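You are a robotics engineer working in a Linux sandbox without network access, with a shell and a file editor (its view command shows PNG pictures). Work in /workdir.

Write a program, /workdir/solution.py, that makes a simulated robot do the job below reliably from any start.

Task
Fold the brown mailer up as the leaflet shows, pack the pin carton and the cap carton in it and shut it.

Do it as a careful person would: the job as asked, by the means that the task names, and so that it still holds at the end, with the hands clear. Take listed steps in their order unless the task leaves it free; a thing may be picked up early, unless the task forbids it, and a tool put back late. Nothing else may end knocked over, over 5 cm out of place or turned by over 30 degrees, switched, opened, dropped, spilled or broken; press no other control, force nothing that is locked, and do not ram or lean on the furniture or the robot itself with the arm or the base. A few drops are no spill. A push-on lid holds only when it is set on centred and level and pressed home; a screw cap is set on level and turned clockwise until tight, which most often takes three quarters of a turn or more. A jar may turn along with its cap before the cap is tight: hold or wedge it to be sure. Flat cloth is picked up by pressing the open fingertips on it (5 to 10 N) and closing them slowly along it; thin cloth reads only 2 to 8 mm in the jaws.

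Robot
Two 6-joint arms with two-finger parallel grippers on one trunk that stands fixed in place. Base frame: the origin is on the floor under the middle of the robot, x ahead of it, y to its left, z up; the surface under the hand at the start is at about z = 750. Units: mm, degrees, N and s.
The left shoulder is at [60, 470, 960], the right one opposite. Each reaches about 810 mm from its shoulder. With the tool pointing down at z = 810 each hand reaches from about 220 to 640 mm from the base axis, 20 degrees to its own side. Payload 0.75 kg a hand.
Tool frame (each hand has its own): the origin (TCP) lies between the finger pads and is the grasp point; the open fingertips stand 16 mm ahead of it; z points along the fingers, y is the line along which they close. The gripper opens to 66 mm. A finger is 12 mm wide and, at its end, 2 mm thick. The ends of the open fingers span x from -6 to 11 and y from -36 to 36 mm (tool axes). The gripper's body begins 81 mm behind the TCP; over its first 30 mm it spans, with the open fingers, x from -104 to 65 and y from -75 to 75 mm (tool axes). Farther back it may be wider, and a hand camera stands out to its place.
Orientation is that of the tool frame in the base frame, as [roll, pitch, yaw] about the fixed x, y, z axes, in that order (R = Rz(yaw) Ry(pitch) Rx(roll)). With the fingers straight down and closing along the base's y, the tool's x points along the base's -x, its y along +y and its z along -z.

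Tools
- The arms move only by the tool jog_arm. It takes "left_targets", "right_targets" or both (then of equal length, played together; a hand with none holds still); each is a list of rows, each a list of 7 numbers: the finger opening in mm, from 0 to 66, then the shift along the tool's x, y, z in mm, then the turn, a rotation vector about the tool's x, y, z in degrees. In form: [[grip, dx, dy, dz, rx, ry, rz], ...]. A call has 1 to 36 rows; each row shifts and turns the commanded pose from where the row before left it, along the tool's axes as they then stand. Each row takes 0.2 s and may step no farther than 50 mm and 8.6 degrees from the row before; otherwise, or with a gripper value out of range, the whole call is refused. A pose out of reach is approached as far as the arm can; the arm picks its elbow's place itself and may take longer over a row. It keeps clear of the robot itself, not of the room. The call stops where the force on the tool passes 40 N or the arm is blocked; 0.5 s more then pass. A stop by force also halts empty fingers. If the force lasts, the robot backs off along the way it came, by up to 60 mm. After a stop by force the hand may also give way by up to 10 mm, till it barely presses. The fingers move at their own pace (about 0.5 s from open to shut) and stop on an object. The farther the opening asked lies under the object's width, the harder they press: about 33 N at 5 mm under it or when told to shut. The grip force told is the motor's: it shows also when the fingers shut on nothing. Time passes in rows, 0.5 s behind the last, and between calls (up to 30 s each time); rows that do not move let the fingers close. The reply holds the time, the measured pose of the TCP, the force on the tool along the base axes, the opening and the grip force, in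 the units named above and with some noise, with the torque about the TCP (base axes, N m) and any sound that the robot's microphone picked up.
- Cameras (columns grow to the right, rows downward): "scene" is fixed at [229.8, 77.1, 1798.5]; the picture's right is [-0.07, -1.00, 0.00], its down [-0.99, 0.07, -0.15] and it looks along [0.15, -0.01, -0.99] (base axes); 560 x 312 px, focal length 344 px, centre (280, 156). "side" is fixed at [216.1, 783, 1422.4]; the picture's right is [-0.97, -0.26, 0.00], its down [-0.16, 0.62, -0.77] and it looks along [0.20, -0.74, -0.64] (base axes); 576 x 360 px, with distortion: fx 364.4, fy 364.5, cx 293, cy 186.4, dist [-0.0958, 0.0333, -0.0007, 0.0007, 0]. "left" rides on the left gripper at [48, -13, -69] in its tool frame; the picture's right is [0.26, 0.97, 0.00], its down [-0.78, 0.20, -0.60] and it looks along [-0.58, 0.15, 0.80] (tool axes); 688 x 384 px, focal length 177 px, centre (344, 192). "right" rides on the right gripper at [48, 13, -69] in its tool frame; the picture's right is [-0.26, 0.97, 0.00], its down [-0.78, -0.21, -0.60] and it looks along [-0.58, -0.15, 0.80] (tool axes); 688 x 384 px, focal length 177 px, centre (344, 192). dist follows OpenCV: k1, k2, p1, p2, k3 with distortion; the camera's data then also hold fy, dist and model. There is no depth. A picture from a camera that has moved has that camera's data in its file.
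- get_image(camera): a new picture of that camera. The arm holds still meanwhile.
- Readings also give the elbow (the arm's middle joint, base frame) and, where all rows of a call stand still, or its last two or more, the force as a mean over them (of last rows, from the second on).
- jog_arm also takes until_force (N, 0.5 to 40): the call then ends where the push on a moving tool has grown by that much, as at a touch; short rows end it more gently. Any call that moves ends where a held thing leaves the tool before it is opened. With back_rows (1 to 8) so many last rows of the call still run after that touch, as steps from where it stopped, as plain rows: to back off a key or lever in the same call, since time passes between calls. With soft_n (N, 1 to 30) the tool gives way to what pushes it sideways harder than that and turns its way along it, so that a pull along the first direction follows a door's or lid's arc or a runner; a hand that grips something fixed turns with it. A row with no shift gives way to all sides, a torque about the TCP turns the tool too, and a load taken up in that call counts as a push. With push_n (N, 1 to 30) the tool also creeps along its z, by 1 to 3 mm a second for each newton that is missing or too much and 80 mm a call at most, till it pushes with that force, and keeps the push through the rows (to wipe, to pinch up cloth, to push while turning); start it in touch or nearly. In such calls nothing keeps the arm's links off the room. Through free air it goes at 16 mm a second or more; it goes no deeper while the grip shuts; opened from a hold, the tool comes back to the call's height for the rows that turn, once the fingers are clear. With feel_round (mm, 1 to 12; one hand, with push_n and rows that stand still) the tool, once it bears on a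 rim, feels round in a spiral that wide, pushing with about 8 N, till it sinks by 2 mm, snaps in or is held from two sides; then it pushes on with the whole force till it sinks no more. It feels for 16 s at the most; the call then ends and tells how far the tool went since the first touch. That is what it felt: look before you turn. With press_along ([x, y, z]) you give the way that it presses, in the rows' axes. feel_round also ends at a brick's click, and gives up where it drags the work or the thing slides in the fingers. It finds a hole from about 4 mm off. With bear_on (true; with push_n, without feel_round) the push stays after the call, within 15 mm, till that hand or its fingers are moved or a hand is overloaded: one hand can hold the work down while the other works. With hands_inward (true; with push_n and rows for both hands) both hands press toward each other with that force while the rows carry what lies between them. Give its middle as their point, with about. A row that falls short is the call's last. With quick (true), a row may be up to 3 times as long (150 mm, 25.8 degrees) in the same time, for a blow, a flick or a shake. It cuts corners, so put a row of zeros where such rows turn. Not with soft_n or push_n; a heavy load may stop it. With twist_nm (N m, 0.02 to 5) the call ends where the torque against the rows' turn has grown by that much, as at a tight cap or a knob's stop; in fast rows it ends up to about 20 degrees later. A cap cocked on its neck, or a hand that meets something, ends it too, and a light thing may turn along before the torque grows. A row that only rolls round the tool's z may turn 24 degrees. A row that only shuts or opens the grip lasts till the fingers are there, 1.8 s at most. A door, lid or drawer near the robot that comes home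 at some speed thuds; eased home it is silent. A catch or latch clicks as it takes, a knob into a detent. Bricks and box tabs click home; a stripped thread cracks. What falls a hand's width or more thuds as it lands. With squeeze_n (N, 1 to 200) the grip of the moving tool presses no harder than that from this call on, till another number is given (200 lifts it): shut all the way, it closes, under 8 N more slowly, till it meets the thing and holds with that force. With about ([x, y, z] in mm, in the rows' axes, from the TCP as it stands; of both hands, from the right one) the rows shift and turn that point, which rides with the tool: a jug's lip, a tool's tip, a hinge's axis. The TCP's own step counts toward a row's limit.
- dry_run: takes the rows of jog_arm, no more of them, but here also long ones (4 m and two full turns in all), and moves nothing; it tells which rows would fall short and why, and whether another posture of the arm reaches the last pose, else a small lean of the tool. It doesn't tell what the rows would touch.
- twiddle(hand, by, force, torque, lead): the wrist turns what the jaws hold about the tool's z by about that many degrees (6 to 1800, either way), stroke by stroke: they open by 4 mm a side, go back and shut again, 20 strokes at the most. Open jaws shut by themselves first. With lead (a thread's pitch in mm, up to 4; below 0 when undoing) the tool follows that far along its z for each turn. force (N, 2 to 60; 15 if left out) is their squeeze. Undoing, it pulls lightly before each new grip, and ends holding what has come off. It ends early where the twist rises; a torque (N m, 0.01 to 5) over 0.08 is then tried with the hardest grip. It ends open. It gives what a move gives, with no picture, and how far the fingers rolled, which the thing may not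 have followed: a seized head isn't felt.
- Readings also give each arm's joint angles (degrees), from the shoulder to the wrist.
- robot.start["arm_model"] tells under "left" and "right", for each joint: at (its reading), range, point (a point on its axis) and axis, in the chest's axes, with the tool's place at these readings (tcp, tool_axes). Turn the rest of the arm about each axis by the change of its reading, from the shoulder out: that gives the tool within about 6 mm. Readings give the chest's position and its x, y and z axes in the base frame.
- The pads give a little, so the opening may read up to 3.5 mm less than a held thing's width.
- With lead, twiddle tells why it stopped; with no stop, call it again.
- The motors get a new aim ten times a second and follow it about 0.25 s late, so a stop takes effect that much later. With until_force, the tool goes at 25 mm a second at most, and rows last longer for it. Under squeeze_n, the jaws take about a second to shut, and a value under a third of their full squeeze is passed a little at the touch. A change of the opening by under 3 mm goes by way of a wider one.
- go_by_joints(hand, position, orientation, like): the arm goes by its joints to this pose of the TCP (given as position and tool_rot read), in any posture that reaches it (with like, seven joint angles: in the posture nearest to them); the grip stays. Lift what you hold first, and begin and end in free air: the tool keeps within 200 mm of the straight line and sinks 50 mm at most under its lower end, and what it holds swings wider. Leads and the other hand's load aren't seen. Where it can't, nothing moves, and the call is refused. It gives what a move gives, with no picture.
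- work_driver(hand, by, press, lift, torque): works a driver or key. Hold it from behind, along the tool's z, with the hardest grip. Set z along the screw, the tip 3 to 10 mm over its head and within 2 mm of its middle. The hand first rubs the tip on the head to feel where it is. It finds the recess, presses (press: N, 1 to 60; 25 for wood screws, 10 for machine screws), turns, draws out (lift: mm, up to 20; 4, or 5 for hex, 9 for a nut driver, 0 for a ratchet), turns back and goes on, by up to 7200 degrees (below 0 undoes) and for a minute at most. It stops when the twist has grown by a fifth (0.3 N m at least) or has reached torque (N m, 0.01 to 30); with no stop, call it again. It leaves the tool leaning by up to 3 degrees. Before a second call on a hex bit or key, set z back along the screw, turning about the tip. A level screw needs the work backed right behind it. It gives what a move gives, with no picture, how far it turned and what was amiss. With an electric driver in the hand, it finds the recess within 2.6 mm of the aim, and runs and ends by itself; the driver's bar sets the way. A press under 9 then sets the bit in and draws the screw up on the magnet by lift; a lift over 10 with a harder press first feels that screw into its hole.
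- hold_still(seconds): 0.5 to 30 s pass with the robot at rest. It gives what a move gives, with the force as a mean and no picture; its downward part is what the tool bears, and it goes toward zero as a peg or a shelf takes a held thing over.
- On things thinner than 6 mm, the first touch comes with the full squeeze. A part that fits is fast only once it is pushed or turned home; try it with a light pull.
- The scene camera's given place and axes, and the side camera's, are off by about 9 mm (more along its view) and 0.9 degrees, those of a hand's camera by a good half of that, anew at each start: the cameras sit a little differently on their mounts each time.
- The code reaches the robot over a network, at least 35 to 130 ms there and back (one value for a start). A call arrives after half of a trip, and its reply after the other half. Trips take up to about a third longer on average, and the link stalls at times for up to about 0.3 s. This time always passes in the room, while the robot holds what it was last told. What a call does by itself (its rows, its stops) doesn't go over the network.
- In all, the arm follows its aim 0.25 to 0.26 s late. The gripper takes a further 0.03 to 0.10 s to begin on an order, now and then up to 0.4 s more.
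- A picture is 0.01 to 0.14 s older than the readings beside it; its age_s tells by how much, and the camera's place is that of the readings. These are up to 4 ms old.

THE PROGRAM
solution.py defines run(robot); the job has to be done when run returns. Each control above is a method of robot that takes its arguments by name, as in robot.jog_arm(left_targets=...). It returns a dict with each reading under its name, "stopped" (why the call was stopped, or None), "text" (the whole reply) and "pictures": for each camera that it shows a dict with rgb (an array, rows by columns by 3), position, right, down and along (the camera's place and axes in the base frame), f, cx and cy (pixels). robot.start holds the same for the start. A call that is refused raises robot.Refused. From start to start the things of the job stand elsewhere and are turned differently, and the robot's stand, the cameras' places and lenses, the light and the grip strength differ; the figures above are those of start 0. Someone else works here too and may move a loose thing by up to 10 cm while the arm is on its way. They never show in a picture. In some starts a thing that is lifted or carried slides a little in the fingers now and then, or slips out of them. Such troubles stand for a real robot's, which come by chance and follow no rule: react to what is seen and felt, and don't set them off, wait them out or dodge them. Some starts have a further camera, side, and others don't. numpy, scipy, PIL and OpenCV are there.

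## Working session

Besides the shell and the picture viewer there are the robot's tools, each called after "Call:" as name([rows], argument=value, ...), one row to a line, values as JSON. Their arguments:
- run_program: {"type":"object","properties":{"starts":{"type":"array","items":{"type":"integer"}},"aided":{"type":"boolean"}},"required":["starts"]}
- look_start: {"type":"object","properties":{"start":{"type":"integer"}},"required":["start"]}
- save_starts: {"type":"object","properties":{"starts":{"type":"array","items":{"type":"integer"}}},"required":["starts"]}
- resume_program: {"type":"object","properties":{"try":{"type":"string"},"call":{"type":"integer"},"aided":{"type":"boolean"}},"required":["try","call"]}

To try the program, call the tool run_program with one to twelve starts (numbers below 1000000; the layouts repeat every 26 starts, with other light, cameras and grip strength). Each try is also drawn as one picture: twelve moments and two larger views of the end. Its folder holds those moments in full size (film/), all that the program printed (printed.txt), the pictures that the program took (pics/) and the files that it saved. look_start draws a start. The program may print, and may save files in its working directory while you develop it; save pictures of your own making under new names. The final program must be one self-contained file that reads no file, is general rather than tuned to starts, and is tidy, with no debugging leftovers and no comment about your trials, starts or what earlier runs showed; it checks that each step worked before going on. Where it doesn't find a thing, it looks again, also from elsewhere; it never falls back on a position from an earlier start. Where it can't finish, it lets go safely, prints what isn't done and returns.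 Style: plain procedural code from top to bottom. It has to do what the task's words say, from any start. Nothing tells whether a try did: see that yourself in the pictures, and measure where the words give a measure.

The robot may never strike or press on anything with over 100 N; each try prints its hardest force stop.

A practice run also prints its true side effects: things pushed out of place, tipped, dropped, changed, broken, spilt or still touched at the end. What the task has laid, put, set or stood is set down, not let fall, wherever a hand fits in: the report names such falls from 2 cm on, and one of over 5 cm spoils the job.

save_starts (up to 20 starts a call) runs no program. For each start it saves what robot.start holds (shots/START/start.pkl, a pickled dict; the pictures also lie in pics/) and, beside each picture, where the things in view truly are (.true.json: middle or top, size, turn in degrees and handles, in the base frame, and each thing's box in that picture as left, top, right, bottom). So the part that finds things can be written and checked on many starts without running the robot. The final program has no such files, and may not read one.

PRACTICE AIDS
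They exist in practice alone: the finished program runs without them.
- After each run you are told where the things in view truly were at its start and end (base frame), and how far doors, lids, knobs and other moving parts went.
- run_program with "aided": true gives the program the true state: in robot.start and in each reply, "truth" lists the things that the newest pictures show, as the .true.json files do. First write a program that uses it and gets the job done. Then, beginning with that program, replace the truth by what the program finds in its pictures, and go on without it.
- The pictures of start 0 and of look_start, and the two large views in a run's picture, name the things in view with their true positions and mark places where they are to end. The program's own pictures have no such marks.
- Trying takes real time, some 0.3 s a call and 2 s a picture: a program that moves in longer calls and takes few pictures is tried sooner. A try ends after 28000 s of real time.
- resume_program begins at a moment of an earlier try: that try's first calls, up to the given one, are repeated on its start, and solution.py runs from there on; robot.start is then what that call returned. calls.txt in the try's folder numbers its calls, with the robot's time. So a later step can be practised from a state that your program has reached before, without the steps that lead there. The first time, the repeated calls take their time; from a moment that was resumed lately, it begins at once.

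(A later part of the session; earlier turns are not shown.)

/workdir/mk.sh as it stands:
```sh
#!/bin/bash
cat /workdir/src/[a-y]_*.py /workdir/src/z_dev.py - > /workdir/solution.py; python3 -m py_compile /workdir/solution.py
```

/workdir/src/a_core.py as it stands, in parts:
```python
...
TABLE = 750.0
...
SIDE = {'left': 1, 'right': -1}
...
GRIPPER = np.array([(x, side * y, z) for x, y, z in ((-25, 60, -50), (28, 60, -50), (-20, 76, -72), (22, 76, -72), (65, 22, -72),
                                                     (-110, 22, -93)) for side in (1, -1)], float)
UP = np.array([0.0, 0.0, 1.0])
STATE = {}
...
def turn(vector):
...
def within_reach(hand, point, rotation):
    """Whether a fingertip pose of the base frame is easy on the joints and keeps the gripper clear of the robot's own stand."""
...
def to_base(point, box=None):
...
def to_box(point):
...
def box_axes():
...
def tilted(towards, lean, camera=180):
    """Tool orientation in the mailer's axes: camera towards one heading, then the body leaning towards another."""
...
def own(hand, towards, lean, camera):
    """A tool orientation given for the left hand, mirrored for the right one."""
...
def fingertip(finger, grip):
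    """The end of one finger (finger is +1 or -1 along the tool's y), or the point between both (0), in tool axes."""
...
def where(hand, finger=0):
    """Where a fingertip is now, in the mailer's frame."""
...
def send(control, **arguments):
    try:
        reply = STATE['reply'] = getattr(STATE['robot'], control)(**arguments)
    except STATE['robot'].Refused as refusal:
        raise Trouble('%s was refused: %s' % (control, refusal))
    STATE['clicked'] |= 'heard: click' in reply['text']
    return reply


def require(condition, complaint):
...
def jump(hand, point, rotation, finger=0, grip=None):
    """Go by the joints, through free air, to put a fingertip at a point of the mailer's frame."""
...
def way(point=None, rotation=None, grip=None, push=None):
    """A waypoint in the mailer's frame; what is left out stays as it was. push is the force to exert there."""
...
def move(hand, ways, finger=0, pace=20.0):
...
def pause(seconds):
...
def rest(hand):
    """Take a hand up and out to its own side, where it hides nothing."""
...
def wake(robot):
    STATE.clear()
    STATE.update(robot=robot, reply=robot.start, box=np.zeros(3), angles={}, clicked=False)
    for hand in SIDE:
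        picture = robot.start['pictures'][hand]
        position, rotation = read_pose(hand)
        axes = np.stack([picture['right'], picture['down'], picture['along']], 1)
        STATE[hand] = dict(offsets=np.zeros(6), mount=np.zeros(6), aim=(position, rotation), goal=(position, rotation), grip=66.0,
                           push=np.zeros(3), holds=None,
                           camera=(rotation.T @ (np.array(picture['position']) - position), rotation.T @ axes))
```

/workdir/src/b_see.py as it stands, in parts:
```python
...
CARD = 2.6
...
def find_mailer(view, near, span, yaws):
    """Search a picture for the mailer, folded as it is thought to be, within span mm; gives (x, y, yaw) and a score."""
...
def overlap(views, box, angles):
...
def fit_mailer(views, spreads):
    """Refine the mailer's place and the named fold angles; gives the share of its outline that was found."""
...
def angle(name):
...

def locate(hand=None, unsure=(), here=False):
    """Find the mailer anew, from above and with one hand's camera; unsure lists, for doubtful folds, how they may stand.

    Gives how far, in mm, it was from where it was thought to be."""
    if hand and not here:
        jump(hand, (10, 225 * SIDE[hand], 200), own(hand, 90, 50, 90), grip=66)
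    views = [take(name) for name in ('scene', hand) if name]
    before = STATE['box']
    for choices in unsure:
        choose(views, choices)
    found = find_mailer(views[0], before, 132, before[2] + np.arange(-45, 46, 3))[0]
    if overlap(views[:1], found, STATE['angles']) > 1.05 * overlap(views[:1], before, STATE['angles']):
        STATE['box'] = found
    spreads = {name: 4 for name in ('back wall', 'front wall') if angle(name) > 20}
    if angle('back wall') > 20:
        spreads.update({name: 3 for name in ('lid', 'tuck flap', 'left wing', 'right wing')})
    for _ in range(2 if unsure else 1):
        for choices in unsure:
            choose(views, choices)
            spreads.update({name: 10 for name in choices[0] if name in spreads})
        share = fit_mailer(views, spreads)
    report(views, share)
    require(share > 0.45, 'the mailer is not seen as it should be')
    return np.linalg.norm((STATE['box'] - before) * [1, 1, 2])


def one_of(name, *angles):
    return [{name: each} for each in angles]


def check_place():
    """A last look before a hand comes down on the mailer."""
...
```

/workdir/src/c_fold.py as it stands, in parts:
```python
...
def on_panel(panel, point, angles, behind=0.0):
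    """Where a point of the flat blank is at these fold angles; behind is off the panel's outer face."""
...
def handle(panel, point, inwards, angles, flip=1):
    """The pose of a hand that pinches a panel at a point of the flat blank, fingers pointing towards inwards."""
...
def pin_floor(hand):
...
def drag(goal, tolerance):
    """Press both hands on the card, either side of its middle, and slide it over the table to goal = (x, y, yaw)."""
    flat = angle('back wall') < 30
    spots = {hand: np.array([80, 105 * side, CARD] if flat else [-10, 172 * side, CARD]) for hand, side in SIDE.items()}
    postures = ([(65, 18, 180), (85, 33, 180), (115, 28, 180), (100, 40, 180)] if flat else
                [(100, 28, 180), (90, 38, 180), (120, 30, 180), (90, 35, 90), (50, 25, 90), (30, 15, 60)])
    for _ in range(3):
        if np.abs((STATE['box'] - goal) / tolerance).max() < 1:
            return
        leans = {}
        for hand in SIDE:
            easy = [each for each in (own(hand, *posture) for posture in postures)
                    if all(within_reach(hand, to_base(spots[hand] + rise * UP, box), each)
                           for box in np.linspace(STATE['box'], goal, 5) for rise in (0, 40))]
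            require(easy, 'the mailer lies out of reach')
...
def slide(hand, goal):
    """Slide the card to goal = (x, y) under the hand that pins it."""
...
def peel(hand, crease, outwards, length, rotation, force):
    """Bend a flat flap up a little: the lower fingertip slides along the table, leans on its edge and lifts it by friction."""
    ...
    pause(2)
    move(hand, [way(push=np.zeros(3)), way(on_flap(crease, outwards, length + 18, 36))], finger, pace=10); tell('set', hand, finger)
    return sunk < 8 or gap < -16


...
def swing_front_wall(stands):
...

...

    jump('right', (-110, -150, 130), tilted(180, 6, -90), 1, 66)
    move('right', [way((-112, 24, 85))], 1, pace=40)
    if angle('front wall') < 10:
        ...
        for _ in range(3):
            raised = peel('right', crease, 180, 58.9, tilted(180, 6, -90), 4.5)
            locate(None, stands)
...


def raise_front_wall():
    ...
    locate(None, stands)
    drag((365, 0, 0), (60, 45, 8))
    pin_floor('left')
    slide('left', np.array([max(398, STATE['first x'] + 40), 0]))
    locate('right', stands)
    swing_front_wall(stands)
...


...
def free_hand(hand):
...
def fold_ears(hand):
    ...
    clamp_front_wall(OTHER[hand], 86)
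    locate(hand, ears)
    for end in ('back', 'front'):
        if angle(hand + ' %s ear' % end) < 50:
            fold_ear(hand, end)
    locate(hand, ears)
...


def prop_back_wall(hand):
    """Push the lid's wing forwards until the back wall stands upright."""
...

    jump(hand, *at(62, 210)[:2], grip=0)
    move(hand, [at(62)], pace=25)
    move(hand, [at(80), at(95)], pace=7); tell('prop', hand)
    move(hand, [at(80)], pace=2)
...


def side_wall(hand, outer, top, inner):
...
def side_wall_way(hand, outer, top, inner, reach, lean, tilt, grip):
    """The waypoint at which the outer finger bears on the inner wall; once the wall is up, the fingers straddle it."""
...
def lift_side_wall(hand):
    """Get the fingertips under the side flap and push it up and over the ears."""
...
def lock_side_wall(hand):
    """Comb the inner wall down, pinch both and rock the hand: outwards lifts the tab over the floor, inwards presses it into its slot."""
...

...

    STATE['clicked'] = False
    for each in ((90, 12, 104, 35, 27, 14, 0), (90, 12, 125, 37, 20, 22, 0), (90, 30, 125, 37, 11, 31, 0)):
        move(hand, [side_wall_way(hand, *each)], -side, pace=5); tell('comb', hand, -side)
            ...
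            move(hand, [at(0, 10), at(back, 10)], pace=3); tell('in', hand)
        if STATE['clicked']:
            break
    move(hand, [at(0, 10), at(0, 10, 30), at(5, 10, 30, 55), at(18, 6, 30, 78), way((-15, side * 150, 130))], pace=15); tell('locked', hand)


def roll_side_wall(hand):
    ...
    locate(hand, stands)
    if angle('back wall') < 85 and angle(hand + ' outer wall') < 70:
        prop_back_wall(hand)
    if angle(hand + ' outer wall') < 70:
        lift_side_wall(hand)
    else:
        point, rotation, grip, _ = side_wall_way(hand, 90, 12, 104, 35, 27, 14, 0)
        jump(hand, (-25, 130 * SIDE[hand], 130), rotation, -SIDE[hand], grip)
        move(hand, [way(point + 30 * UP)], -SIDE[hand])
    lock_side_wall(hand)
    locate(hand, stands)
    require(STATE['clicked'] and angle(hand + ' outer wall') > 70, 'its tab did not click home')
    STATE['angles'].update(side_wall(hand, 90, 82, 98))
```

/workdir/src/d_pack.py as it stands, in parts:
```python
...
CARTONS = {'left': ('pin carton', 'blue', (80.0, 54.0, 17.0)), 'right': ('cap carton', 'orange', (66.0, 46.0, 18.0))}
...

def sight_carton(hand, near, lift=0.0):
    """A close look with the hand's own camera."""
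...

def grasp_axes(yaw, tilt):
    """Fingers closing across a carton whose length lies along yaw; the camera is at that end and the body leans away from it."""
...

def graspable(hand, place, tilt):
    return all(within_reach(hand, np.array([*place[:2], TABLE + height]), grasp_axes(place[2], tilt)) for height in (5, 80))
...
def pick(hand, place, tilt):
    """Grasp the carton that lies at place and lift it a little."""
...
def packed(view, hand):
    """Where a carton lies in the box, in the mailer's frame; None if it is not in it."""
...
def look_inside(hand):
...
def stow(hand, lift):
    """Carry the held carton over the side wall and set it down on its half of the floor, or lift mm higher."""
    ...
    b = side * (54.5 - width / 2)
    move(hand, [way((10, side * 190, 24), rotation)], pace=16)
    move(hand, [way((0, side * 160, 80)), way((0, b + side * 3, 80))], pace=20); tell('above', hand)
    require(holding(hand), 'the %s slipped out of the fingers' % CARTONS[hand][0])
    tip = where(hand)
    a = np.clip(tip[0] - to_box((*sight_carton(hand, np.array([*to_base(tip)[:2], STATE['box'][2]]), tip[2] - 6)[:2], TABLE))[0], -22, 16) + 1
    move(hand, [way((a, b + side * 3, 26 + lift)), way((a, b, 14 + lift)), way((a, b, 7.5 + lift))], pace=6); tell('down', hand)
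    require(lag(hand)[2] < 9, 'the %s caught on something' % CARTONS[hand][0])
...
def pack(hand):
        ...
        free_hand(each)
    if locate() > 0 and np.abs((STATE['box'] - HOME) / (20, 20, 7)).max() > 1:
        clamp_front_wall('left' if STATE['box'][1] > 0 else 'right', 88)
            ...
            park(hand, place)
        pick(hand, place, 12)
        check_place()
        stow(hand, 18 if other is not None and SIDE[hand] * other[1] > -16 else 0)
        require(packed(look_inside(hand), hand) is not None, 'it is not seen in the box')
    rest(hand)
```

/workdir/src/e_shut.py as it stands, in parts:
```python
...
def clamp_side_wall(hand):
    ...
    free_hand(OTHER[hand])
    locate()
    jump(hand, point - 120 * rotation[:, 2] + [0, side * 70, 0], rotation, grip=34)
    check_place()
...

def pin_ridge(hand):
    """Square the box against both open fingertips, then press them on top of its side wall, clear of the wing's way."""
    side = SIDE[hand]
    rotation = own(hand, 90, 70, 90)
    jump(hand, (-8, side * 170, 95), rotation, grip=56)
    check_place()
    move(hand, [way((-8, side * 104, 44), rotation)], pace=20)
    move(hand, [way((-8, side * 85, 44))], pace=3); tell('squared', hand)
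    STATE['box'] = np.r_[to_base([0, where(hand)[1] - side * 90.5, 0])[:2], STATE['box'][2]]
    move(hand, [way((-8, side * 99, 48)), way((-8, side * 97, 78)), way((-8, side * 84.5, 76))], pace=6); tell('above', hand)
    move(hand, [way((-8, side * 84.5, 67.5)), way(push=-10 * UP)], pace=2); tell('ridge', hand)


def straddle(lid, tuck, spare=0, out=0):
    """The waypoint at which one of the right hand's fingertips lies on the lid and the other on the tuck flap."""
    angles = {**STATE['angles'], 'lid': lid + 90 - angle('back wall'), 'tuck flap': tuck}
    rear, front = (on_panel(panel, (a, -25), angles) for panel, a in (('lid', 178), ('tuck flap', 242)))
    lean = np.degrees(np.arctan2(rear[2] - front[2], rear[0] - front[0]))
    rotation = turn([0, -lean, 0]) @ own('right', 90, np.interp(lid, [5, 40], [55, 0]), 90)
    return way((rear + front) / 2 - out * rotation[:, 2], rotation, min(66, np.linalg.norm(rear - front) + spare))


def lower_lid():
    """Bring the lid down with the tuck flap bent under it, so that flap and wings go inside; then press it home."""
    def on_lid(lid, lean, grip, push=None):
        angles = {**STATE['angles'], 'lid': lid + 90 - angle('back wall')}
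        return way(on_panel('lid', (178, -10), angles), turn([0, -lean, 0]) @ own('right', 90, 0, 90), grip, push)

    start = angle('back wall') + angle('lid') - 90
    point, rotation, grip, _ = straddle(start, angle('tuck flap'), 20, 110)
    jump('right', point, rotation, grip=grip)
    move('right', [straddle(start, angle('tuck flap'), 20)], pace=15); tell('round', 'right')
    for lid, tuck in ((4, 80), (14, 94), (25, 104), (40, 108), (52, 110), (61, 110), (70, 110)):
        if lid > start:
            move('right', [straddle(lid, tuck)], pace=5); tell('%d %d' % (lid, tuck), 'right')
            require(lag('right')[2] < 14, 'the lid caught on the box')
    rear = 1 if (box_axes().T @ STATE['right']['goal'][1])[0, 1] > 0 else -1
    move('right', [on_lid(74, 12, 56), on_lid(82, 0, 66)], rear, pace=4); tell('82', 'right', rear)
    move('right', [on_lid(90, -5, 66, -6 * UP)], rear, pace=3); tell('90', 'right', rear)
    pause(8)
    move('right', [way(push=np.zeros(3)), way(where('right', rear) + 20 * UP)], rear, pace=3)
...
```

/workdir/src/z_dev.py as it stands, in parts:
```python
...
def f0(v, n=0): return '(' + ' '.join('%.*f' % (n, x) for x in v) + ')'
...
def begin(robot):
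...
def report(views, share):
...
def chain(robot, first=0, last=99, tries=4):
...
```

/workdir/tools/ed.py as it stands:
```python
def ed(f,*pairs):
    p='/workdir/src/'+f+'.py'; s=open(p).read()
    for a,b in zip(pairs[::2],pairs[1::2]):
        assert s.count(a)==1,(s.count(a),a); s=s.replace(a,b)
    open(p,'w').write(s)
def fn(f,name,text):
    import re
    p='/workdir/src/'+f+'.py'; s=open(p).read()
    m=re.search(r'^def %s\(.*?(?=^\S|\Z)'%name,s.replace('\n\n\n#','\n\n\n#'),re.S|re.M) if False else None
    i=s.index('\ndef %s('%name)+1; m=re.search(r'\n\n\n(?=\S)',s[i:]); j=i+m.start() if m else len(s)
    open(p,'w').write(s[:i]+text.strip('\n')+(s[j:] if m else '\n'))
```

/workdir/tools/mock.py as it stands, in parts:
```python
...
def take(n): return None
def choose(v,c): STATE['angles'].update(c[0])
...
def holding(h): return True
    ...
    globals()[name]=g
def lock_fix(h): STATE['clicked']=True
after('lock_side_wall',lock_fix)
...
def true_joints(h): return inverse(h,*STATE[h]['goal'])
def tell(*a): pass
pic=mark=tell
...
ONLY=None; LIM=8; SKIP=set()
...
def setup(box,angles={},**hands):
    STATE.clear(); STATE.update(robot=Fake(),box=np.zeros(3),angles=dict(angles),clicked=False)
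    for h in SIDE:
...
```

```bash
cd /workdir && grep -c "has moved" runs/06*/log.txt | grep -v ":0"; cp -r src src_062 && python3 - <<'E'
exec(open('/workdir/tools/ed.py').read())
fn('b_see','locate','''
def locate(hand=None, unsure=(), here=False):
    """Find the mailer anew, from above and with one hand's camera; unsure lists, for doubtful folds, how they may stand.

    Gives how far, in mm, it was from where it was thought to be."""
    if hand and not here:
        jump(hand, (10, 225 * SIDE[hand], 200), own(hand, 90, 50, 90), grip=66)
    views = [take(name) for name in ('scene', hand) if name]
    before = STATE['box']
    for choices in unsure:
        choose(views, choices)
    angles = STATE['angles']
    found = find_mailer(views[0], before, 132, before[2] + np.arange(-45, 46, 3))[0]
    moved = overlap(views[:1], found, angles) > 1.05 * overlap(views[:1], before, angles)
    fits = []
    for box in [before] + [found] * int(moved):
        STATE.update(box=box, angles=angles)
        spreads = {name: 4 for name in ('back wall', 'front wall') if angle(name) > 20}
        if angle('back wall') > 20:
            spreads.update({name: 3 for name in ('lid', 'tuck flap', 'left wing', 'right wing')})
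        for _ in range(2 if unsure else 1):
            for choices in unsure:
                choose(views, choices)
                spreads.update({name: 10 for name in choices[0] if name in spreads})
            share = fit_mailer(views, spreads)
        fits.append((share, STATE['box'], STATE['angles']))
    share, STATE['box'], STATE['angles'] = max(fits, key=lambda fit: fit[0])
    report(views, share)
    require(share > 0.45, 'the mailer is not seen as it should be')
    return np.linalg.norm((STATE['box'] - before) * [1, 1, 2])
''')
ed('c_fold','''    """Press both hands on the card, either side of its middle, and slide it over the table to goal = (x, y, yaw)."""
    flat = angle('back wall') < 30
    spots = {hand: np.array([80, 105 * side, CARD] if flat else [-10, 172 * side, CARD]) for hand, side in SIDE.items()}
    postures = ([(65, 18, 180), (85, 33, 180), (115, 28, 180), (100, 40, 180)] if flat else
                [(100, 28, 180), (90, 38, 180), (120, 30, 180), (90, 35, 90), (50, 25, 90), (30, 15, 60)])
''','''    """Press both hands on the flat blank, either side of its middle, and slide it over the table to goal = (x, y, yaw)."""
    spots = {hand: np.array([80, 105 * side, CARD]) for hand, side in SIDE.items()}
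    postures = [(65, 18, 180), (85, 33, 180), (115, 28, 180), (100, 40, 180)]
''')
fn('c_fold','slide','''
def slide_by_lid(goal, tolerance):
    """Pinch the upright lid from the side and slide the mailer by it to goal = (x, y, yaw)."""
    for _ in range(3):
        if np.abs((STATE['box'] - goal) / tolerance).max() < 1:
            return
        hand = 'left' if STATE['box'][1] > -40 else 'right'
        point, rotation = handle('lid', (160, 58 * SIDE[hand]), -108 * SIDE[hand], STATE['angles'], SIDE[hand])
        jump(hand, point - 170 * rotation[:, 2], rotation, grip=50)
        check_place()
        move(hand, [way(point, rotation)], pace=20)
        move(hand, [way(grip=12), way(grip=0), way(), way()], pace=10); tell('lid pinch', hand)
        STATE['box'] = np.array(goal, float)
        move(hand, [way(point + UP, rotation)], pace=9); tell('slid', hand)
        move(hand, [way(grip=40), way(), way(point - 170 * rotation[:, 2])], pace=20)
        locate()
    require(np.abs((STATE['box'] - goal) / tolerance).max() < 1.6, 'the mailer did not slide into place')
''')
ed('c_fold',"    return sunk < 8 or gap < -16","    return sunk < 13 or gap < -16",
"""    jump('right', (-110, -150, 130), tilted(180, 6, -90), 1, 66)
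""","""    steepest = [each for each in (26, 20, 14) if within_reach('right', to_base((-92, 24, 12)), box_axes() @ tilted(180, each, -90))]
    rotation = tilted(180, max(steepest + [6]), -90); tell('lean %s' % steepest)
    jump('right', (-110, -150, 130), rotation, 1, 66)
""","58.9, tilted(180, 6, -90), 4.5)","58.9, rotation, 5)",
"""    drag((365, 0, 0), (60, 45, 8))
    pin_floor('left')
    slide('left', np.array([max(398, STATE['first x'] + 40), 0]))
""","""    slide_by_lid((max(405, STATE['first x'] + 40), 0, 0), (12, 18, 5))
    pin_floor('left')
""",
"""    locate(hand, ears)
    for end in ('back', 'front'):""","""    locate(hand, ears)
    if angle('back wall') < 81:
        prop_back_wall(hand)
    for end in ('back', 'front'):""",
"""    jump(hand, *at(62, 210)[:2], grip=0)
    move(hand, [at(62)], pace=25)
""","""    start = min(62, angle('back wall') - 14)
    jump(hand, *at(start, 210)[:2], grip=0)
    move(hand, [at(start)], pace=25)
""",
"""    STATE['clicked'] = False
    for each in ((90, 12, 104""","""    STATE['locking'] = hand
    for each in ((90, 12, 104""",
"""        if STATE['clicked']:
            break
""","""        if hand in STATE['locked']:
            break
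""",
"""    if angle('back wall') < 85 and angle(hand + ' outer wall') < 70:
        prop_back_wall(hand)
    if angle(hand + ' outer wall') < 70:
        lift_side_wall(hand)
    else:
        point, rotation, grip, _ = side_wall_way(hand, 90, 12, 104, 35, 27, 14, 0)
        jump(hand, (-25, 130 * SIDE[hand], 130), rotation, -SIDE[hand], grip)
        move(hand, [way(point + 30 * UP)], -SIDE[hand])
    lock_side_wall(hand)
    locate(hand, stands)
    require(STATE['clicked'] and angle(hand + ' outer wall') > 70, 'its tab did not click home')
""","""    if angle(hand + ' outer wall') < 70:
        STATE['locked'].discard(hand)
        if angle('back wall') < 85:
            prop_back_wall(hand)
        lift_side_wall(hand)
    elif hand not in STATE['locked']:
        point, rotation, grip, _ = side_wall_way(hand, 90, 12, 104, 35, 27, 14, 0)
        jump(hand, (-25, 130 * SIDE[hand], 130), rotation, -SIDE[hand], grip)
        move(hand, [way(point + 30 * UP)], -SIDE[hand])
    if hand not in STATE['locked']:
        lock_side_wall(hand)
        locate(hand, stands)
    require(hand in STATE['locked'] and angle(hand + ' outer wall') > 70, 'its tab did not click home')
""")
ed('a_core',"""    STATE['clicked'] |= 'heard: click' in reply['text']
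""","""    if 'heard: click' in reply['text']:
        STATE['locked'].add(STATE['locking'])
""","angles={}, clicked=False)","angles={}, locking=None, locked=set())")
fn('d_pack','sight_carton','''
def sight_carton(hand, near):
    """A close look with the hand's own camera at a carton on the table."""
    view = take(hand)
    place = find_carton(view, hand, near, (120, 120), 3.0, near[2] + np.arange(-90, 90, 6))[0]
    place, score = find_carton(view, hand, place, (7, 7), 1.0, place[2] + np.arange(-6, 7, 1.5)); tell('sight %s %.2f' % (f0(place - near), score))
    require(score > 0.5, 'the %s is not under the hand' % CARTONS[hand][0])
    return place
''')
fn('d_pack','graspable','''
def clear_of_box(point, rotation):
    """Whether the gripper, its fingertips at a point of the base frame, keeps off the box and its upright lid."""
    outline = np.vstack([GRIPPER, (GRIPPER + np.roll(GRIPPER, 2, 0)) / 2, [(-110, 0, -138), (3, 36, 16), (3, -36, 16)]])
    a, b, z = np.array([to_box(point + rotation @ (each - fingertip(0, 0))) for each in outline]).T
    walls = (np.abs(a) < 58) & (np.abs(b) < 95) & (z < 68)
    lid = (np.abs(a - 52) < 28) & (np.abs(b) < 140) & (z < 225)
    return angle('back wall') < 30 or not (walls | lid).any()


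def graspable(hand, place, tilt):
    poses = [(np.array([*place[:2], TABLE + height]), grasp_axes(place[2], tilt)) for height in (5, 80)]
    return all(within_reach(hand, *pose) and clear_of_box(*pose) for pose in poses)
''')
ed('d_pack',"""    move(hand, [way((10, side * 190, 24), rotation)], pace=16)
    move(hand, [way((0, side * 160, 80)), way((0, b + side * 3, 80))], pace=20); tell('above', hand)
    require(holding(hand), 'the %s slipped out of the fingers' % CARTONS[hand][0])
    tip = where(hand)
    a = np.clip(tip[0] - to_box((*sight_carton(hand, np.array([*to_base(tip)[:2], STATE['box'][2]]), tip[2] - 6)[:2], TABLE))[0], -22, 16) + 1
""","""    move(hand, [way((np.clip(where(hand)[0], 10, 130), side * 295, 24), rotation), way((10, side * 190, 24))], pace=16)
    check_place()
    move(hand, [way((0, side * 160, 80), rotation), way((0, b + side * 3, 80))], pace=20); tell('above', hand)
    require(holding(hand), 'the %s slipped out of the fingers' % CARTONS[hand][0])
    tip = where(hand)
    place, score = find_carton(take(hand), hand, to_base(tip), (30, 8), 1.5, STATE['box'][2] + np.arange(-9, 10, 3), tip[2] - 6)
    a = 1 + (np.clip(tip[0] - to_box((*place[:2], TABLE))[0], -22, 16) if score > 0.4 else 0); tell('held %.1f %.2f' % (a, score))
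""","""        pick(hand, place, 12)
        check_place()
        stow(hand, 18 if other is not None and SIDE[hand] * other[1] > -16 else 0)
        require(packed(look_inside(hand), hand) is not None, 'it is not seen in the box')
""","""        pick(hand, place, 12)
        stow(hand, 18 if other is not None and SIDE[hand] * other[1] > -16 else 0)
        locate(hand)
        require(packed(look_inside(hand), hand) is not None, 'it is not seen in the box')
""","""    if locate() > 0 and np.abs(""","""    locate()
    if np.abs(""")
s=open('/workdir/src/e_shut.py').read(); s=s[:s.index('def pin_ridge')]
s+='''def pin_ridge(hand):
    """Press the shut fingers across the top of a side wall, at its front end, where the wing comes last."""
    side = SIDE[hand]
    rotation = own(hand, 90, 64, 90)
    jump(hand, (-39, side * 170, 115), rotation, grip=0)
    check_place()
    move(hand, [way((-39, side * 100, 82), rotation), way((-39, side * 69, 78))], pace=15)
    move(hand, [way((-39, side * 69, 65)), way(push=-12 * UP)], pace=3); tell('ridge', hand)


def lid_slope():
    """How far the lid has come down: 0 is upright, 90 is shut."""
    return angle('back wall') + angle('lid') - 90


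def straddle(slope, tuck, spare=0, out=0):
    """The waypoint at which one of the right hand's fingertips lies on the lid and the other on the tuck flap."""
    angles = {**STATE['angles'], 'lid': slope + 90 - angle('back wall'), 'tuck flap': tuck}
    rear, front = (on_panel(panel, (a, -25), angles) for panel, a in (('lid', 178), ('tuck flap', 242)))
    lean = np.degrees(np.arctan2(rear[2] - front[2], rear[0] - front[0]))
    rotation = turn([0, -lean, 0]) @ own('right', 90, np.interp(slope, [5, 54], [55, 0]), 90)
    return way((rear + front) / 2 - out * rotation[:, 2], rotation, min(66, np.linalg.norm(rear - front) + spare))


def steer_lid(stages):
    """Lead the straddled lid and tuck flap through pairs of angles, making up for how far the hand trails."""
    lead = np.zeros(3)
    for slope, tuck in stages:
        if slope > lid_slope() - 4:
            point, rotation, grip, _ = straddle(slope, tuck)
            move('right', [way(point + lead, rotation, grip)], pace=5); tell('%d %d %s' % (slope, tuck, f0(where('right') - point)), 'right')
            require(where('right')[2] - point[2] < 14, 'the lid caught on the box')
            lead = np.clip(lead + 0.8 * (point - where('right')), -10, 10)
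            STATE['angles'].update({'back wall': 91, 'lid': slope - 1, 'tuck flap': tuck})


def lower_lid():
    """Bring the lid down with the tuck flap bent under it, so that flap and wings go inside."""
    held = lid_slope() < 28
    if held:
        pin_ridge('left')
        locate('right', here=True)
    point, rotation, grip, _ = straddle(lid_slope(), angle('tuck flap'), 20, 110)
    jump('right', point, rotation, grip=grip)
    move('right', [straddle(lid_slope(), angle('tuck flap'), 20)], pace=15); tell('round', 'right')
    steer_lid([(4, 80), (14, 94), (24, 104), (33, 110), (37, 113)])
    if held:
        tell('holder', 'left')
        move('left', [way(push=np.zeros(3)), way((-42, 76, 74)), way((-42, 170, 110))], pace=10)
    locate('left')
    steer_lid([(40, 116), (47, 118), (55, 119), (63, 119), (69, 117), (72, 116)])
    locate('left', here=True)
    rest('left')


def press_lid():
    """Press the lid home with the rear finger of the open hand."""
    rotation = own('right', 90, 0, 90)
    rear = 1 if rotation[0, 1] > 0 else -1

    def at(slope, lean, grip, rise=0, push=None):
        angles = {**STATE['angles'], 'lid': slope + 90 - angle('back wall')}
        return way(on_panel('lid', (178, -14), angles) + rise * UP, turn([0, -lean, 0]) @ rotation, grip, push)

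    if where('right')[2] > 130:
        jump('right', *at(lid_slope(), 0, 66, 70)[:2], rear, 66)
    move('right', [at(max(77, lid_slope()), 12, 54), at(84, 0, 66)], rear, pace=4); tell('82', 'right', rear)
    move('right', [at(90, -5, 66, 0, -7 * UP)], rear, pace=3); tell('90', 'right', rear)
    pause(8)
    move('right', [way(push=np.zeros(3)), way(where('right', rear) + 20 * UP)], rear, pace=3)
    move('right', [way(where('right', rear) + 120 * UP)], rear); tell('end')


def shut_lid():
    stands = [[{'lid': lid, 'tuck flap': tuck} for lid in (0, 15, 30, 42, 52) for tuck in (60, 73)]
              + [{'lid': lid, 'tuck flap': tuck} for lid, tuck in ((66, 102), (78, 97), (90, 90))]]
    for hand in SIDE:
        free_hand(hand)
    locate('right', stands)
    if lid_slope() < 61:
        lower_lid()
    if lid_slope() < 85:
        press_lid()
        locate('right', stands)
    require(lid_slope() >= 85, 'it does not stay shut')
'''
open('/workdir/src/e_shut.py','w').write(s)
E
sed -i "s/def lock_fix(h): STATE\['clicked'\]=True/def lock_fix(h): STATE['locked'].add(h)/; s/clicked=False/locking=None,locked=set()/; /after('lower_lid'/d" tools/mock.py
cat > /tmp/m4.py <<'E'
LOCK={**side_wall('left',90,82,98),**side_wall('right',90,82,98),'front wall':89,'back wall':87,**{s+' %s ear'%e:88 for s in SIDE for e in('back','front')}}
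print('-- slide'); setup((326,0,0),{'back wall':86}); STATE['first x']=360; slide_by_lid((405,0,0),(12,18,5)); pin_floor('left'); ONLY='JUMP'; swing_front_wall([]); ONLY=None
print('-- slide r'); setup((326,-70,20),{'back wall':86}); ONLY='JUMP'; slide_by_lid((470,0,0),(12,18,5)); ONLY=None
for h,pl in (('left',(560,267,90)),('right',(560,-267,-90)),('left',(470,330,40)),('left',(383,189,0))):
    print('-- stow',h,pl); setup((380,0,0),{**LOCK,'right wing':14}); print(graspable(h,pl,12))
    R=grasp_axes(pl[2],12); STATE[h].update(goal=(np.array([*pl[:2],771])-R@fingertip(0,50),R),grip=50)
    find_carton=lambda *a:(np.zeros(3),0); stow(h,0)
print('-- shut'); setup((380,0,0),{**LOCK,'left wing':88,'right wing':88,'tuck flap':72}); locate('right'); lower_lid(); press_lid()
E
python3 tools/mock.py < /tmp/m4.py 2>&1 | cut -c1-220
```

```text
-- slide
slide_by_lid:104 l move f/lid 1@2; f/Lwing 0@2; t/lid 0@2; t/Lwing 0@2
slide_by_lid:106 l move f/Lwing 0@5; f/lid 0@7; t/lid 0@7; t/Lwing 0@7
pin_floor:48>hold:35 l move f/Lback ear 5@2; motor/Lwing 3@2
pin_floor:48>hold:36 l move f/Lback ear 5@3; motor/Lwing 3@0
swing_front_wall:212>peel:117 r move rail/robot 19@1
swing_front_wall:212>peel:118 r move rail/robot 14@1
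swing_front_wall:212>peel:119 r move rail/robot 14@0
swing_front_wall:212>peel:121 r move rail/robot 18@0
swing_front_wall:212>peel:124 r move rail/robot 24@0
swing_front_wall:212>peel:125 r move rail/robot 24@0
swing_front_wall:217 r move rail/robot 22@1
-- slide r
-- stow left (560, 267, 90)
True
stow:164 l move f/Linner wall 4@14; f/Lwall top 5@14
stow:167 l move f/Lfront ear 5@0; f/Louter wall 7@0; f/Lwall top 2@0; f/Linner wall 0@0
stow:168 l move f/Lfront ear 7@0; f/Lwall top 3@0; f/Linner wall 2@0
-- stow right (560, -267, -90)
True
stow:164 r move f/Rinner wall 0@14; f/Rwall top 2@14; f/Rfront ear 5@14; f/Router wall 7@14
stow:167 r move f/Rfront ear 5@0; f/Router wall 7@0; f/Rwall top 2@0; f/Rinner wall 0@0
stow:168 r move f/Rfront ear 7@0; f/Rwall top 3@0; f/Rinner wall 2@0
-- stow left (470, 330, 40)
True
stow:164 l move f/Linner wall 4@14; f/Lwall top 5@14
stow:167 l move f/Lfront ear 5@0; f/Louter wall 7@0; f/Lwall top 2@0; f/Linner wall 0@0
stow:168 l move f/Lfront ear 7@0; f/Lwall top 3@0; f/Linner wall 2@0
-- stow left (383, 189, 0)
True
stow:164 l move f/Linner wall 4@14; f/Lwall top 5@14
stow:167 l move f/Lfront ear 5@0; f/Louter wall 7@0; f/Lwall top 2@0; f/Linner wall 0@0
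stow:168 l move f/Lfront ear 7@0; f/Lwall top 3@0; f/Linner wall 2@0
-- shut
lower_lid:109>pin_ridge:76 l move t/Lwall top 0@4; t/Linner wall 0@4; t/Lfront ear 4@4; t/Louter wall 3@4; t/front wall 5@4; f/Louter wall 7@4
lower_lid:113 r move t/tuck flap 0@7; t/lid 0@7
lower_lid:114>steer_lid:99 r move f/tuck flap 0@2; t/tuck flap 0@0; f/lid 0@3; t/lid 0@0; f/Rwing 6@3
Traceback (most recent call last):
  File "/workdir/tools/mock.py", line 75, in <module>
    exec(sys.stdin.read())
    ~~~~^^^^^^^^^^^^^^^^^^
  File "<string>", line 8, in <module>
  File "/workdir/src/e_shut.py", line 114, in lower_lid
    steer_lid([(4, 80), (14, 94), (24, 104), (33, 110), (37, 113)])
    ~~~~~~~~~^^^^^^^^^^^^^^^^^^^^^^^^^^^^^^^^^^^^^^^^^^^^^^^^^^^^^^
  File "/workdir/src/e_shut.py", line 99, in steer_lid
    move('right', [way(point + lead, rotation, grip)], pace=5); tell('%d %d %s' % (slope, tuck, f0(where('right') - point)), 'right')
                                                                                                ^^
NameError: name 'f0' is not defined. Did you mean: 'f'?
```

```bash
cd /workdir && sed -i "s/^def tell(\*a): pass/def tell(*a): pass\ndef f0(*a): return ''/" tools/mock.py && python3 tools/mock.py < /tmp/m4.py 2>&1 | cut -c1-220 | sed -n '/-- shut/,$p'
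```

```text
-- shut
lower_lid:109>pin_ridge:76 l move t/Lwall top 0@4; t/Linner wall 0@4; t/Lfront ear 4@4; t/Louter wall 3@4; t/front wall 5@4; f/Louter wall 7@4
lower_lid:113 r move t/tuck flap 0@7; t/lid 0@7
lower_lid:114>steer_lid:99 r move f/tuck flap 0@2; t/tuck flap 0@0; f/lid 0@3; t/lid 0@0; f/Rwing 6@3
lower_lid:114>steer_lid:99 r move f/tuck flap 0@2; t/tuck flap 0@0; f/lid 0@4; t/lid 0@0; f/Rwing 6@5
lower_lid:114>steer_lid:99 r move f/tuck flap 1@5; t/tuck flap 0@0; f/lid 0@4; t/lid 0@0
lower_lid:114>steer_lid:99 r move t/tuck flap 0@0; f/lid 0@4; t/lid 0@0
lower_lid:114>steer_lid:99 r move t/tuck flap 0@0; t/lid 0@0; f/lid 5@2
lower_lid:117 l move f/Lwing 5@0; f/Louter wall 7@0; t/Lwing 2@0; t/Lfront ear 4@0; t/Louter wall 3@0; t/Lwall top 0@0; t/Linner wall 0@0; t/front wall 5@0
lower_lid:119>steer_lid:99 r move t/tuck flap 0@0; t/lid 0@0
lower_lid:119>steer_lid:99 r move t/tuck flap 0@0; t/lid 0@0; f/lid 3@3
lower_lid:119>steer_lid:99 r move t/tuck flap 0@0; t/lid 0@0; f/lid 2@3; f/tuck flap 7@3
lower_lid:119>steer_lid:99 r move t/tuck flap 1@0; t/lid 0@0; f/lid 2@2; f/tuck flap 7@2
lower_lid:119>steer_lid:99 r move t/tuck flap 1@0; t/lid 0@0; t/front wall 6@1; f/lid 5@1
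lower_lid:119>steer_lid:99 r move t/front wall 1@0; t/tuck flap 1@0; t/lid 0@0
press_lid:135 r move t/front wall 0@1; t/tuck flap 1@0; t/lid 0@0
press_lid:136 r move f/lid 2@2; t/lid 0@0
press_lid:138 r move f/lid 2@0; t/lid 0@0
```

```bash
cd /workdir && sed -i 's/(24, 104), (33, 110), (37, 113)\]/(24, 104), (30, 109), (34, 112)]/' src/e_shut.py && ./mk.sh <<'E'
def trial(robot):
    begin(robot); chain(robot,0,99,3)
E
```

```text
(no output)
```

Call:
run_program(starts=[7,10,13,17,20,22,106,109,116,119,101,102], aided=true)

```text
start 7: the program ran to its end; ended at 1324 s after 560 calls; force stops 0; side effects: none; picture: runs/064_start7/film.png
truly, at the start (base frame, mm): brown mailer middle [321.0, -55.0, 751.0], turned -124.0 degrees; pin carton middle [410.0, 285.0, 758.0], turned 26.0 degrees; brown mailer inside top [324.0, -57.0, 753.0], turned -124.0 degrees; cap carton middle [319.0, -334.0, 759.0], turned -172.0 degrees; brown mailer right lid wing middle [399.0, -226.0, 751.0], turned to 0.0 degrees (shut 90.0, open 0.0); brown mailer right back ear middle [327.0, -188.0, 751.0], turned to 0.0 degrees (shut 90.0, open 0.0); brown mailer lid middle [454.0, -145.0, 751.0], turned to -0.0 degrees (shut 90.0, open 0.0); brown mailer back wall middle [388.0, -100.0, 751.0], turned to -0.0 degrees (shut 90.0, open 0.0); brown mailer tuck flap middle [517.0, -187.0, 751.0], turned to -0.0 degrees (shut 90.0, open 0.0); brown mailer right outer wall middle [255.0, -152.0, 751.0], turned to -0.0 degrees (shut 90.0, open 0.0); brown mailer right wall top middle [236.0, -179.0, 751.0], turned to -0.0 degrees (shut 90.0, open 0.0); brown mailer right inner wall middle [219.0, -206.0, 751.0], turned to -0.0 degrees (shut 90.0, open 0.0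); brown mailer left front ear middle [315.0, 79.0, 751.0], turned to -0.0 degrees (shut 90.0, open 0.0); brown mailer left lid wing middle [509.0, -63.0, 751.0], turned to 0.0 degrees (shut 90.0, open 0.0); brown mailer front wall middle [254.0, -9.0, 751.0], turned to 0.0 degrees (shut 90.0, open 0.0); brown mailer left back ear middle [447.0, -10.0, 751.0], turned to 0.0 degrees (shut 90.0, open 0.0)
truly, at the end (base frame, mm): brown mailer middle [370.0, -5.0, 751.0], turned -88.0 degrees; pin carton middle [374.0, 40.0, 761.0], turned -4.0 degrees; brown mailer inside top [374.0, -5.0, 753.0], turned -88.0 degrees; cap carton middle [370.0, -34.0, 762.0], turned -176.0 degrees; green plug middle [295.0, -605.0, 757.0], turned -90.0 degrees; red plug middle [367.0, -605.0, 757.0], turned -90.0 degrees; black plug middle [439.0, -603.0, 757.0], turned -90.0 degrees; white plug middle [331.0, -683.0, 757.0], turned -90.0 degrees; blue plug middle [403.0, -685.0, 757.0], turned -90.0 degrees; yellow plug middle [475.0, -685.0, 757.0], turned -90.0 degrees
truly, parts that move: brown mailer right lid wing turns from 90 (shut) to 0 (open) degrees: 0 at the start, -0.3 to 148.9 on the way, 89 at the end; brown mailer right back ear turns from 90 (shut) to 0 (open) degrees: 0 at the start, -26.4 to 141.3 on the way, 89.5 at the end; brown mailer lid turns from 90 (shut) to 0 (open) degrees: -0 at the start, -1 to 91.4 on the way, 91.4 at the end; brown mailer back wall turns from 90 (shut) to 0 (open) degrees: -0 at the start, -0.1 to 147.4 on the way, 91.3 at the end; brown mailer tuck flap turns from 90 (shut) to 0 (open) degrees: -0 at the start, -0 to 122 on the way, 88.1 at the end; brown mailer right outer wall turns from 90 (shut) to 0 (open) degrees: -0 at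 the start, -1.2 to 90.4 on the way, 89.7 at the end; brown mailer right wall top turns from 90 (shut) to 0 (open) degrees: -0 at the start, -1.3 to 89.7 on the way, 74.6 at the end; brown mailer right inner wall turns from 90 (shut) to 0 (open) degrees: -0 at the start, -0.9 to 115 on the way, 104.5 at the end
SUMMARY step 13 t 1324.4 real 2005 ['4:the front wall does not stand'] [-5 6 1 y1]

start 10: the program ran to its end; ended at 718 s after 303 calls; force stops 0; side effects: none; picture: runs/064_start10/film.png
truly, at the start (base frame, mm): brown mailer middle [361.0, 147.0, 751.0], turned -116.0 degrees; pin carton middle [364.0, 397.0, 758.0], turned 87.0 degrees; brown mailer inside top [365.0, 146.0, 753.0], turned -116.0 degrees; cap carton middle [528.0, -188.0, 759.0], turned -79.0 degrees; blue plug middle [403.0, -535.0, 757.0], turned -90.0 degrees; white plug middle [331.0, -533.0, 757.0], turned -90.0 degrees; yellow plug middle [475.0, -535.0, 757.0], turned -90.0 degrees; red plug middle [367.0, -455.0, 757.0], turned -90.0 degrees; black plug middle [439.0, -453.0, 757.0], turned -90.0 degrees; green plug middle [295.0, -455.0, 757.0], turned -90.0 degrees; brown mailer left front ear middle [337.0, 279.0, 751.0], turned to -0.0 degrees (shut 90.0, open 0.0); brown mailer left wall top middle [428.0, 283.0, 751.0], turned to -0.0 degrees (shut 90.0, open 0.0); brown mailer left inner wall middle [442.0, 312.0, 751.0], turned to -0.0 degrees (shut 90.0, open 0.0); brown mailer left outer wall middle [413.0, 253.0, 751.0], turned to -0.0 degrees (shut 90.0, open 0.0); brown mailer front wall middle [289.0, 183.0, 751.0], turned to 0.0 degrees (shut 90.0, open 0.0); brown mailer left back ear middle [480.0, 209.0, 751.0], turned to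 0.0 degrees (shut 90.0, open 0.0)
truly, at the end (base frame, mm): brown mailer middle [413.0, -1.0, 751.0], turned -84.0 degrees; pin carton middle [484.0, 388.0, 758.0], turned 40.0 degrees; brown mailer inside top [417.0, -1.0, 753.0], turned -84.0 degrees; cap carton middle [496.0, -319.0, 759.0], turned -39.0 degrees; white plug middle [331.0, -533.0, 757.0], turned -90.0 degrees; green plug middle [295.0, -455.0, 757.0], turned -90.0 degrees; red plug middle [367.0, -455.0, 757.0], turned -90.0 degrees; blue plug middle [403.0, -535.0, 757.0], turned -90.0 degrees; black plug middle [439.0, -453.0, 757.0], turned -90.0 degrees; yellow plug middle [475.0, -535.0, 757.0], turned -90.0 degrees; brown mailer left inner wall middle [395.0, 180.0, 752.0], turned to -0.0 degrees (shut 90.0, open 0.0); brown mailer right inner wall middle [430.0, -183.0, 752.0], turned to -0.1 degrees (shut 90.0, open 0.0)
truly, parts that move: brown mailer left front ear turns from 90 (shut) to 0 (open) degrees: -0 at the start, -0 to 2.3 on the way, 0.8 at the end; brown mailer left wall top turns from 90 (shut) to 0 (open) degrees: -0 at the start, -0 to 2.8 on the way, -0 at the end; brown mailer left inner wall turns from 90 (shut) to 0 (open) degrees: -0 at the start, -0 to -0 on the way, -0 at the end; brown mailer left outer wall turns from 90 (shut) to 0 (open) degrees: -0 at the start, -0.3 to 2.3 on the way, 0.3 at the end; brown mailer front wall turns from 90 (shut) to 0 (open) degrees: 0 at the start, 0 to 2.3 on the way, 0.5 at the end; brown mailer left back ear turns from 90 (shut) to 0 (open) degrees: 0 at the start, -22.9 to 1.4 on the way, -9.2 at the end; brown mailer right outer wall turns from 90 (shut) to 0 (open) degrees: -0 at the start, -1.5 to 0.4 on the way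, 0 at the end; brown mailer right wall top turns from 90 (shut) to 0 (open) degrees: -0 at the start, -1.3 to -0 on the way, 0 at the end
SUMMARY step 4 t 717.8 real 1043 ['4:the front wall does not stand', '4:the front wall does not stand', '4:the front wall does not stand'] [-1 -2 1 y0]

start 13: the program ran to its end; ended at 997 s after 416 calls; force stops 1, the hardest at 43 N; side effects: none; picture: runs/064_start13/film.png
truly, at the start (base frame, mm): brown mailer middle [347.0, -62.0, 751.0], turned -83.0 degrees; pin carton middle [370.0, 231.0, 758.0], turned 174.0 degrees; brown mailer inside top [351.0, -61.0, 753.0], turned -83.0 degrees; cap carton middle [527.0, -260.0, 759.0], turned -106.0 degrees; brown mailer left front ear middle [254.0, 35.0, 751.0], turned to -0.0 degrees (shut 90.0, open 0.0); brown mailer left outer wall middle [332.0, 55.0, 751.0], turned to -0.0 degrees (shut 90.0, open 0.0); brown mailer left wall top middle [328.0, 88.0, 751.0], turned to -0.0 degrees (shut 90.0, open 0.0); brown mailer left inner wall middle [324.0, 120.0, 751.0], turned to -0.0 degrees (shut 90.0, open 0.0); brown mailer right front ear middle [282.0, -178.0, 751.0], turned to -0.0 degrees (shut 90.0, open 0.0); brown mailer front wall middle [267.0, -72.0, 751.0], turned to 0.0 degrees (shut 90.0, open 0.0); brown mailer left back ear middle [412.0, 55.0, 751.0], turned to 0.0 degrees (shut 90.0, open 0.0); brown mailer right outer wall middle [362.0, -179.0, 751.0], turned to -0.0 degrees (shut 90.0, open 0.0); brown mailer right wall top middle [366.0, -211.0, 751.0], turned to -0.0 degrees (shut 90.0, open 0.0); brown mailer right inner wall middle [370.0, -243.0, 751.0], turned to -0.0 degrees (shut 90.0, open 0.0); brown mailer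 back wall middle [427.0, -51.0, 751.0], turned to -0.0 degrees (shut 90.0, open 0.0); brown mailer right back ear middle [440.0, -158.0, 751.0], turned to 0.0 degrees (shut 90.0, open 0.0)
truly, at the end (base frame, mm): brown mailer middle [379.0, 0.0, 751.0], turned -91.0 degrees; pin carton middle [555.0, 267.0, 758.0], turned 90.0 degrees; brown mailer inside top [383.0, 0.0, 753.0], turned -91.0 degrees; cap carton middle [497.0, -314.0, 759.0], turned -39.0 degrees; green plug middle [345.0, -605.0, 757.0], turned -90.0 degrees; red plug middle [417.0, -605.0, 757.0], turned -90.0 degrees; white plug middle [381.0, -683.0, 757.0], turned -90.0 degrees; black plug middle [489.0, -603.0, 757.0], turned -90.0 degrees; blue plug middle [453.0, -685.0, 757.0], turned -90.0 degrees; yellow plug middle [525.0, -685.0, 757.0], turned -90.0 degrees; brown mailer right inner wall middle [378.0, -147.0, 825.0], turned to 1.3 degrees (shut 90.0, open 0.0); brown mailer right wall top middle [378.0, -129.0, 799.0], turned to 3.3 degrees (shut 90.0, open 0.0)
truly, parts that move: brown mailer left front ear turns from 90 (shut) to 0 (open) degrees: -0 at the start, -13.2 to 140.3 on the way, 89.4 at the end; brown mailer left outer wall turns from 90 (shut) to 0 (open) degrees: -0 at the start, -0.2 to 90.4 on the way, 89.6 at the end; brown mailer left wall top turns from 90 (shut) to 0 (open) degrees: -0 at the start, -0 to 98.2 on the way, 79.8 at the end; brown mailer left inner wall turns from 90 (shut) to 0 (open) degrees: -0 at the start, -0.1 to 111.6 on the way, 99.4 at the end; brown mailer right front ear turns from 90 (shut) to 0 (open) degrees: -0 at the start, -13.2 to 145.5 on the way, 85.7 at the end; brown mailer front wall turns from 90 (shut) to 0 (open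) degrees: 0 at the start, 0 to 141.2 on the way, 88.8 at the end; brown mailer left back ear turns from 90 (shut) to 0 (open) degrees: 0 at the start, -27.4 to 142.4 on the way, 89.7 at the end; brown mailer right outer wall turns from 90 (shut) to 0 (open) degrees: -0 at the start, -0.9 to 91.3 on the way, 49.5 at the end
SUMMARY step 8 t 997.0 real 1489 ['4:the front wall does not stand', '8:stopped in row 5 (right hand): the force on the to', '8:the mailer is not seen as it should be', '8:the mailer is not seen as it should be'] [-5 -1 1 y0] Rin=1 Rtop=3

start 17: the program ran to its end; ended at 724 s after 312 calls; force stops 0; side effects: none; picture: runs/064_start17/film.png
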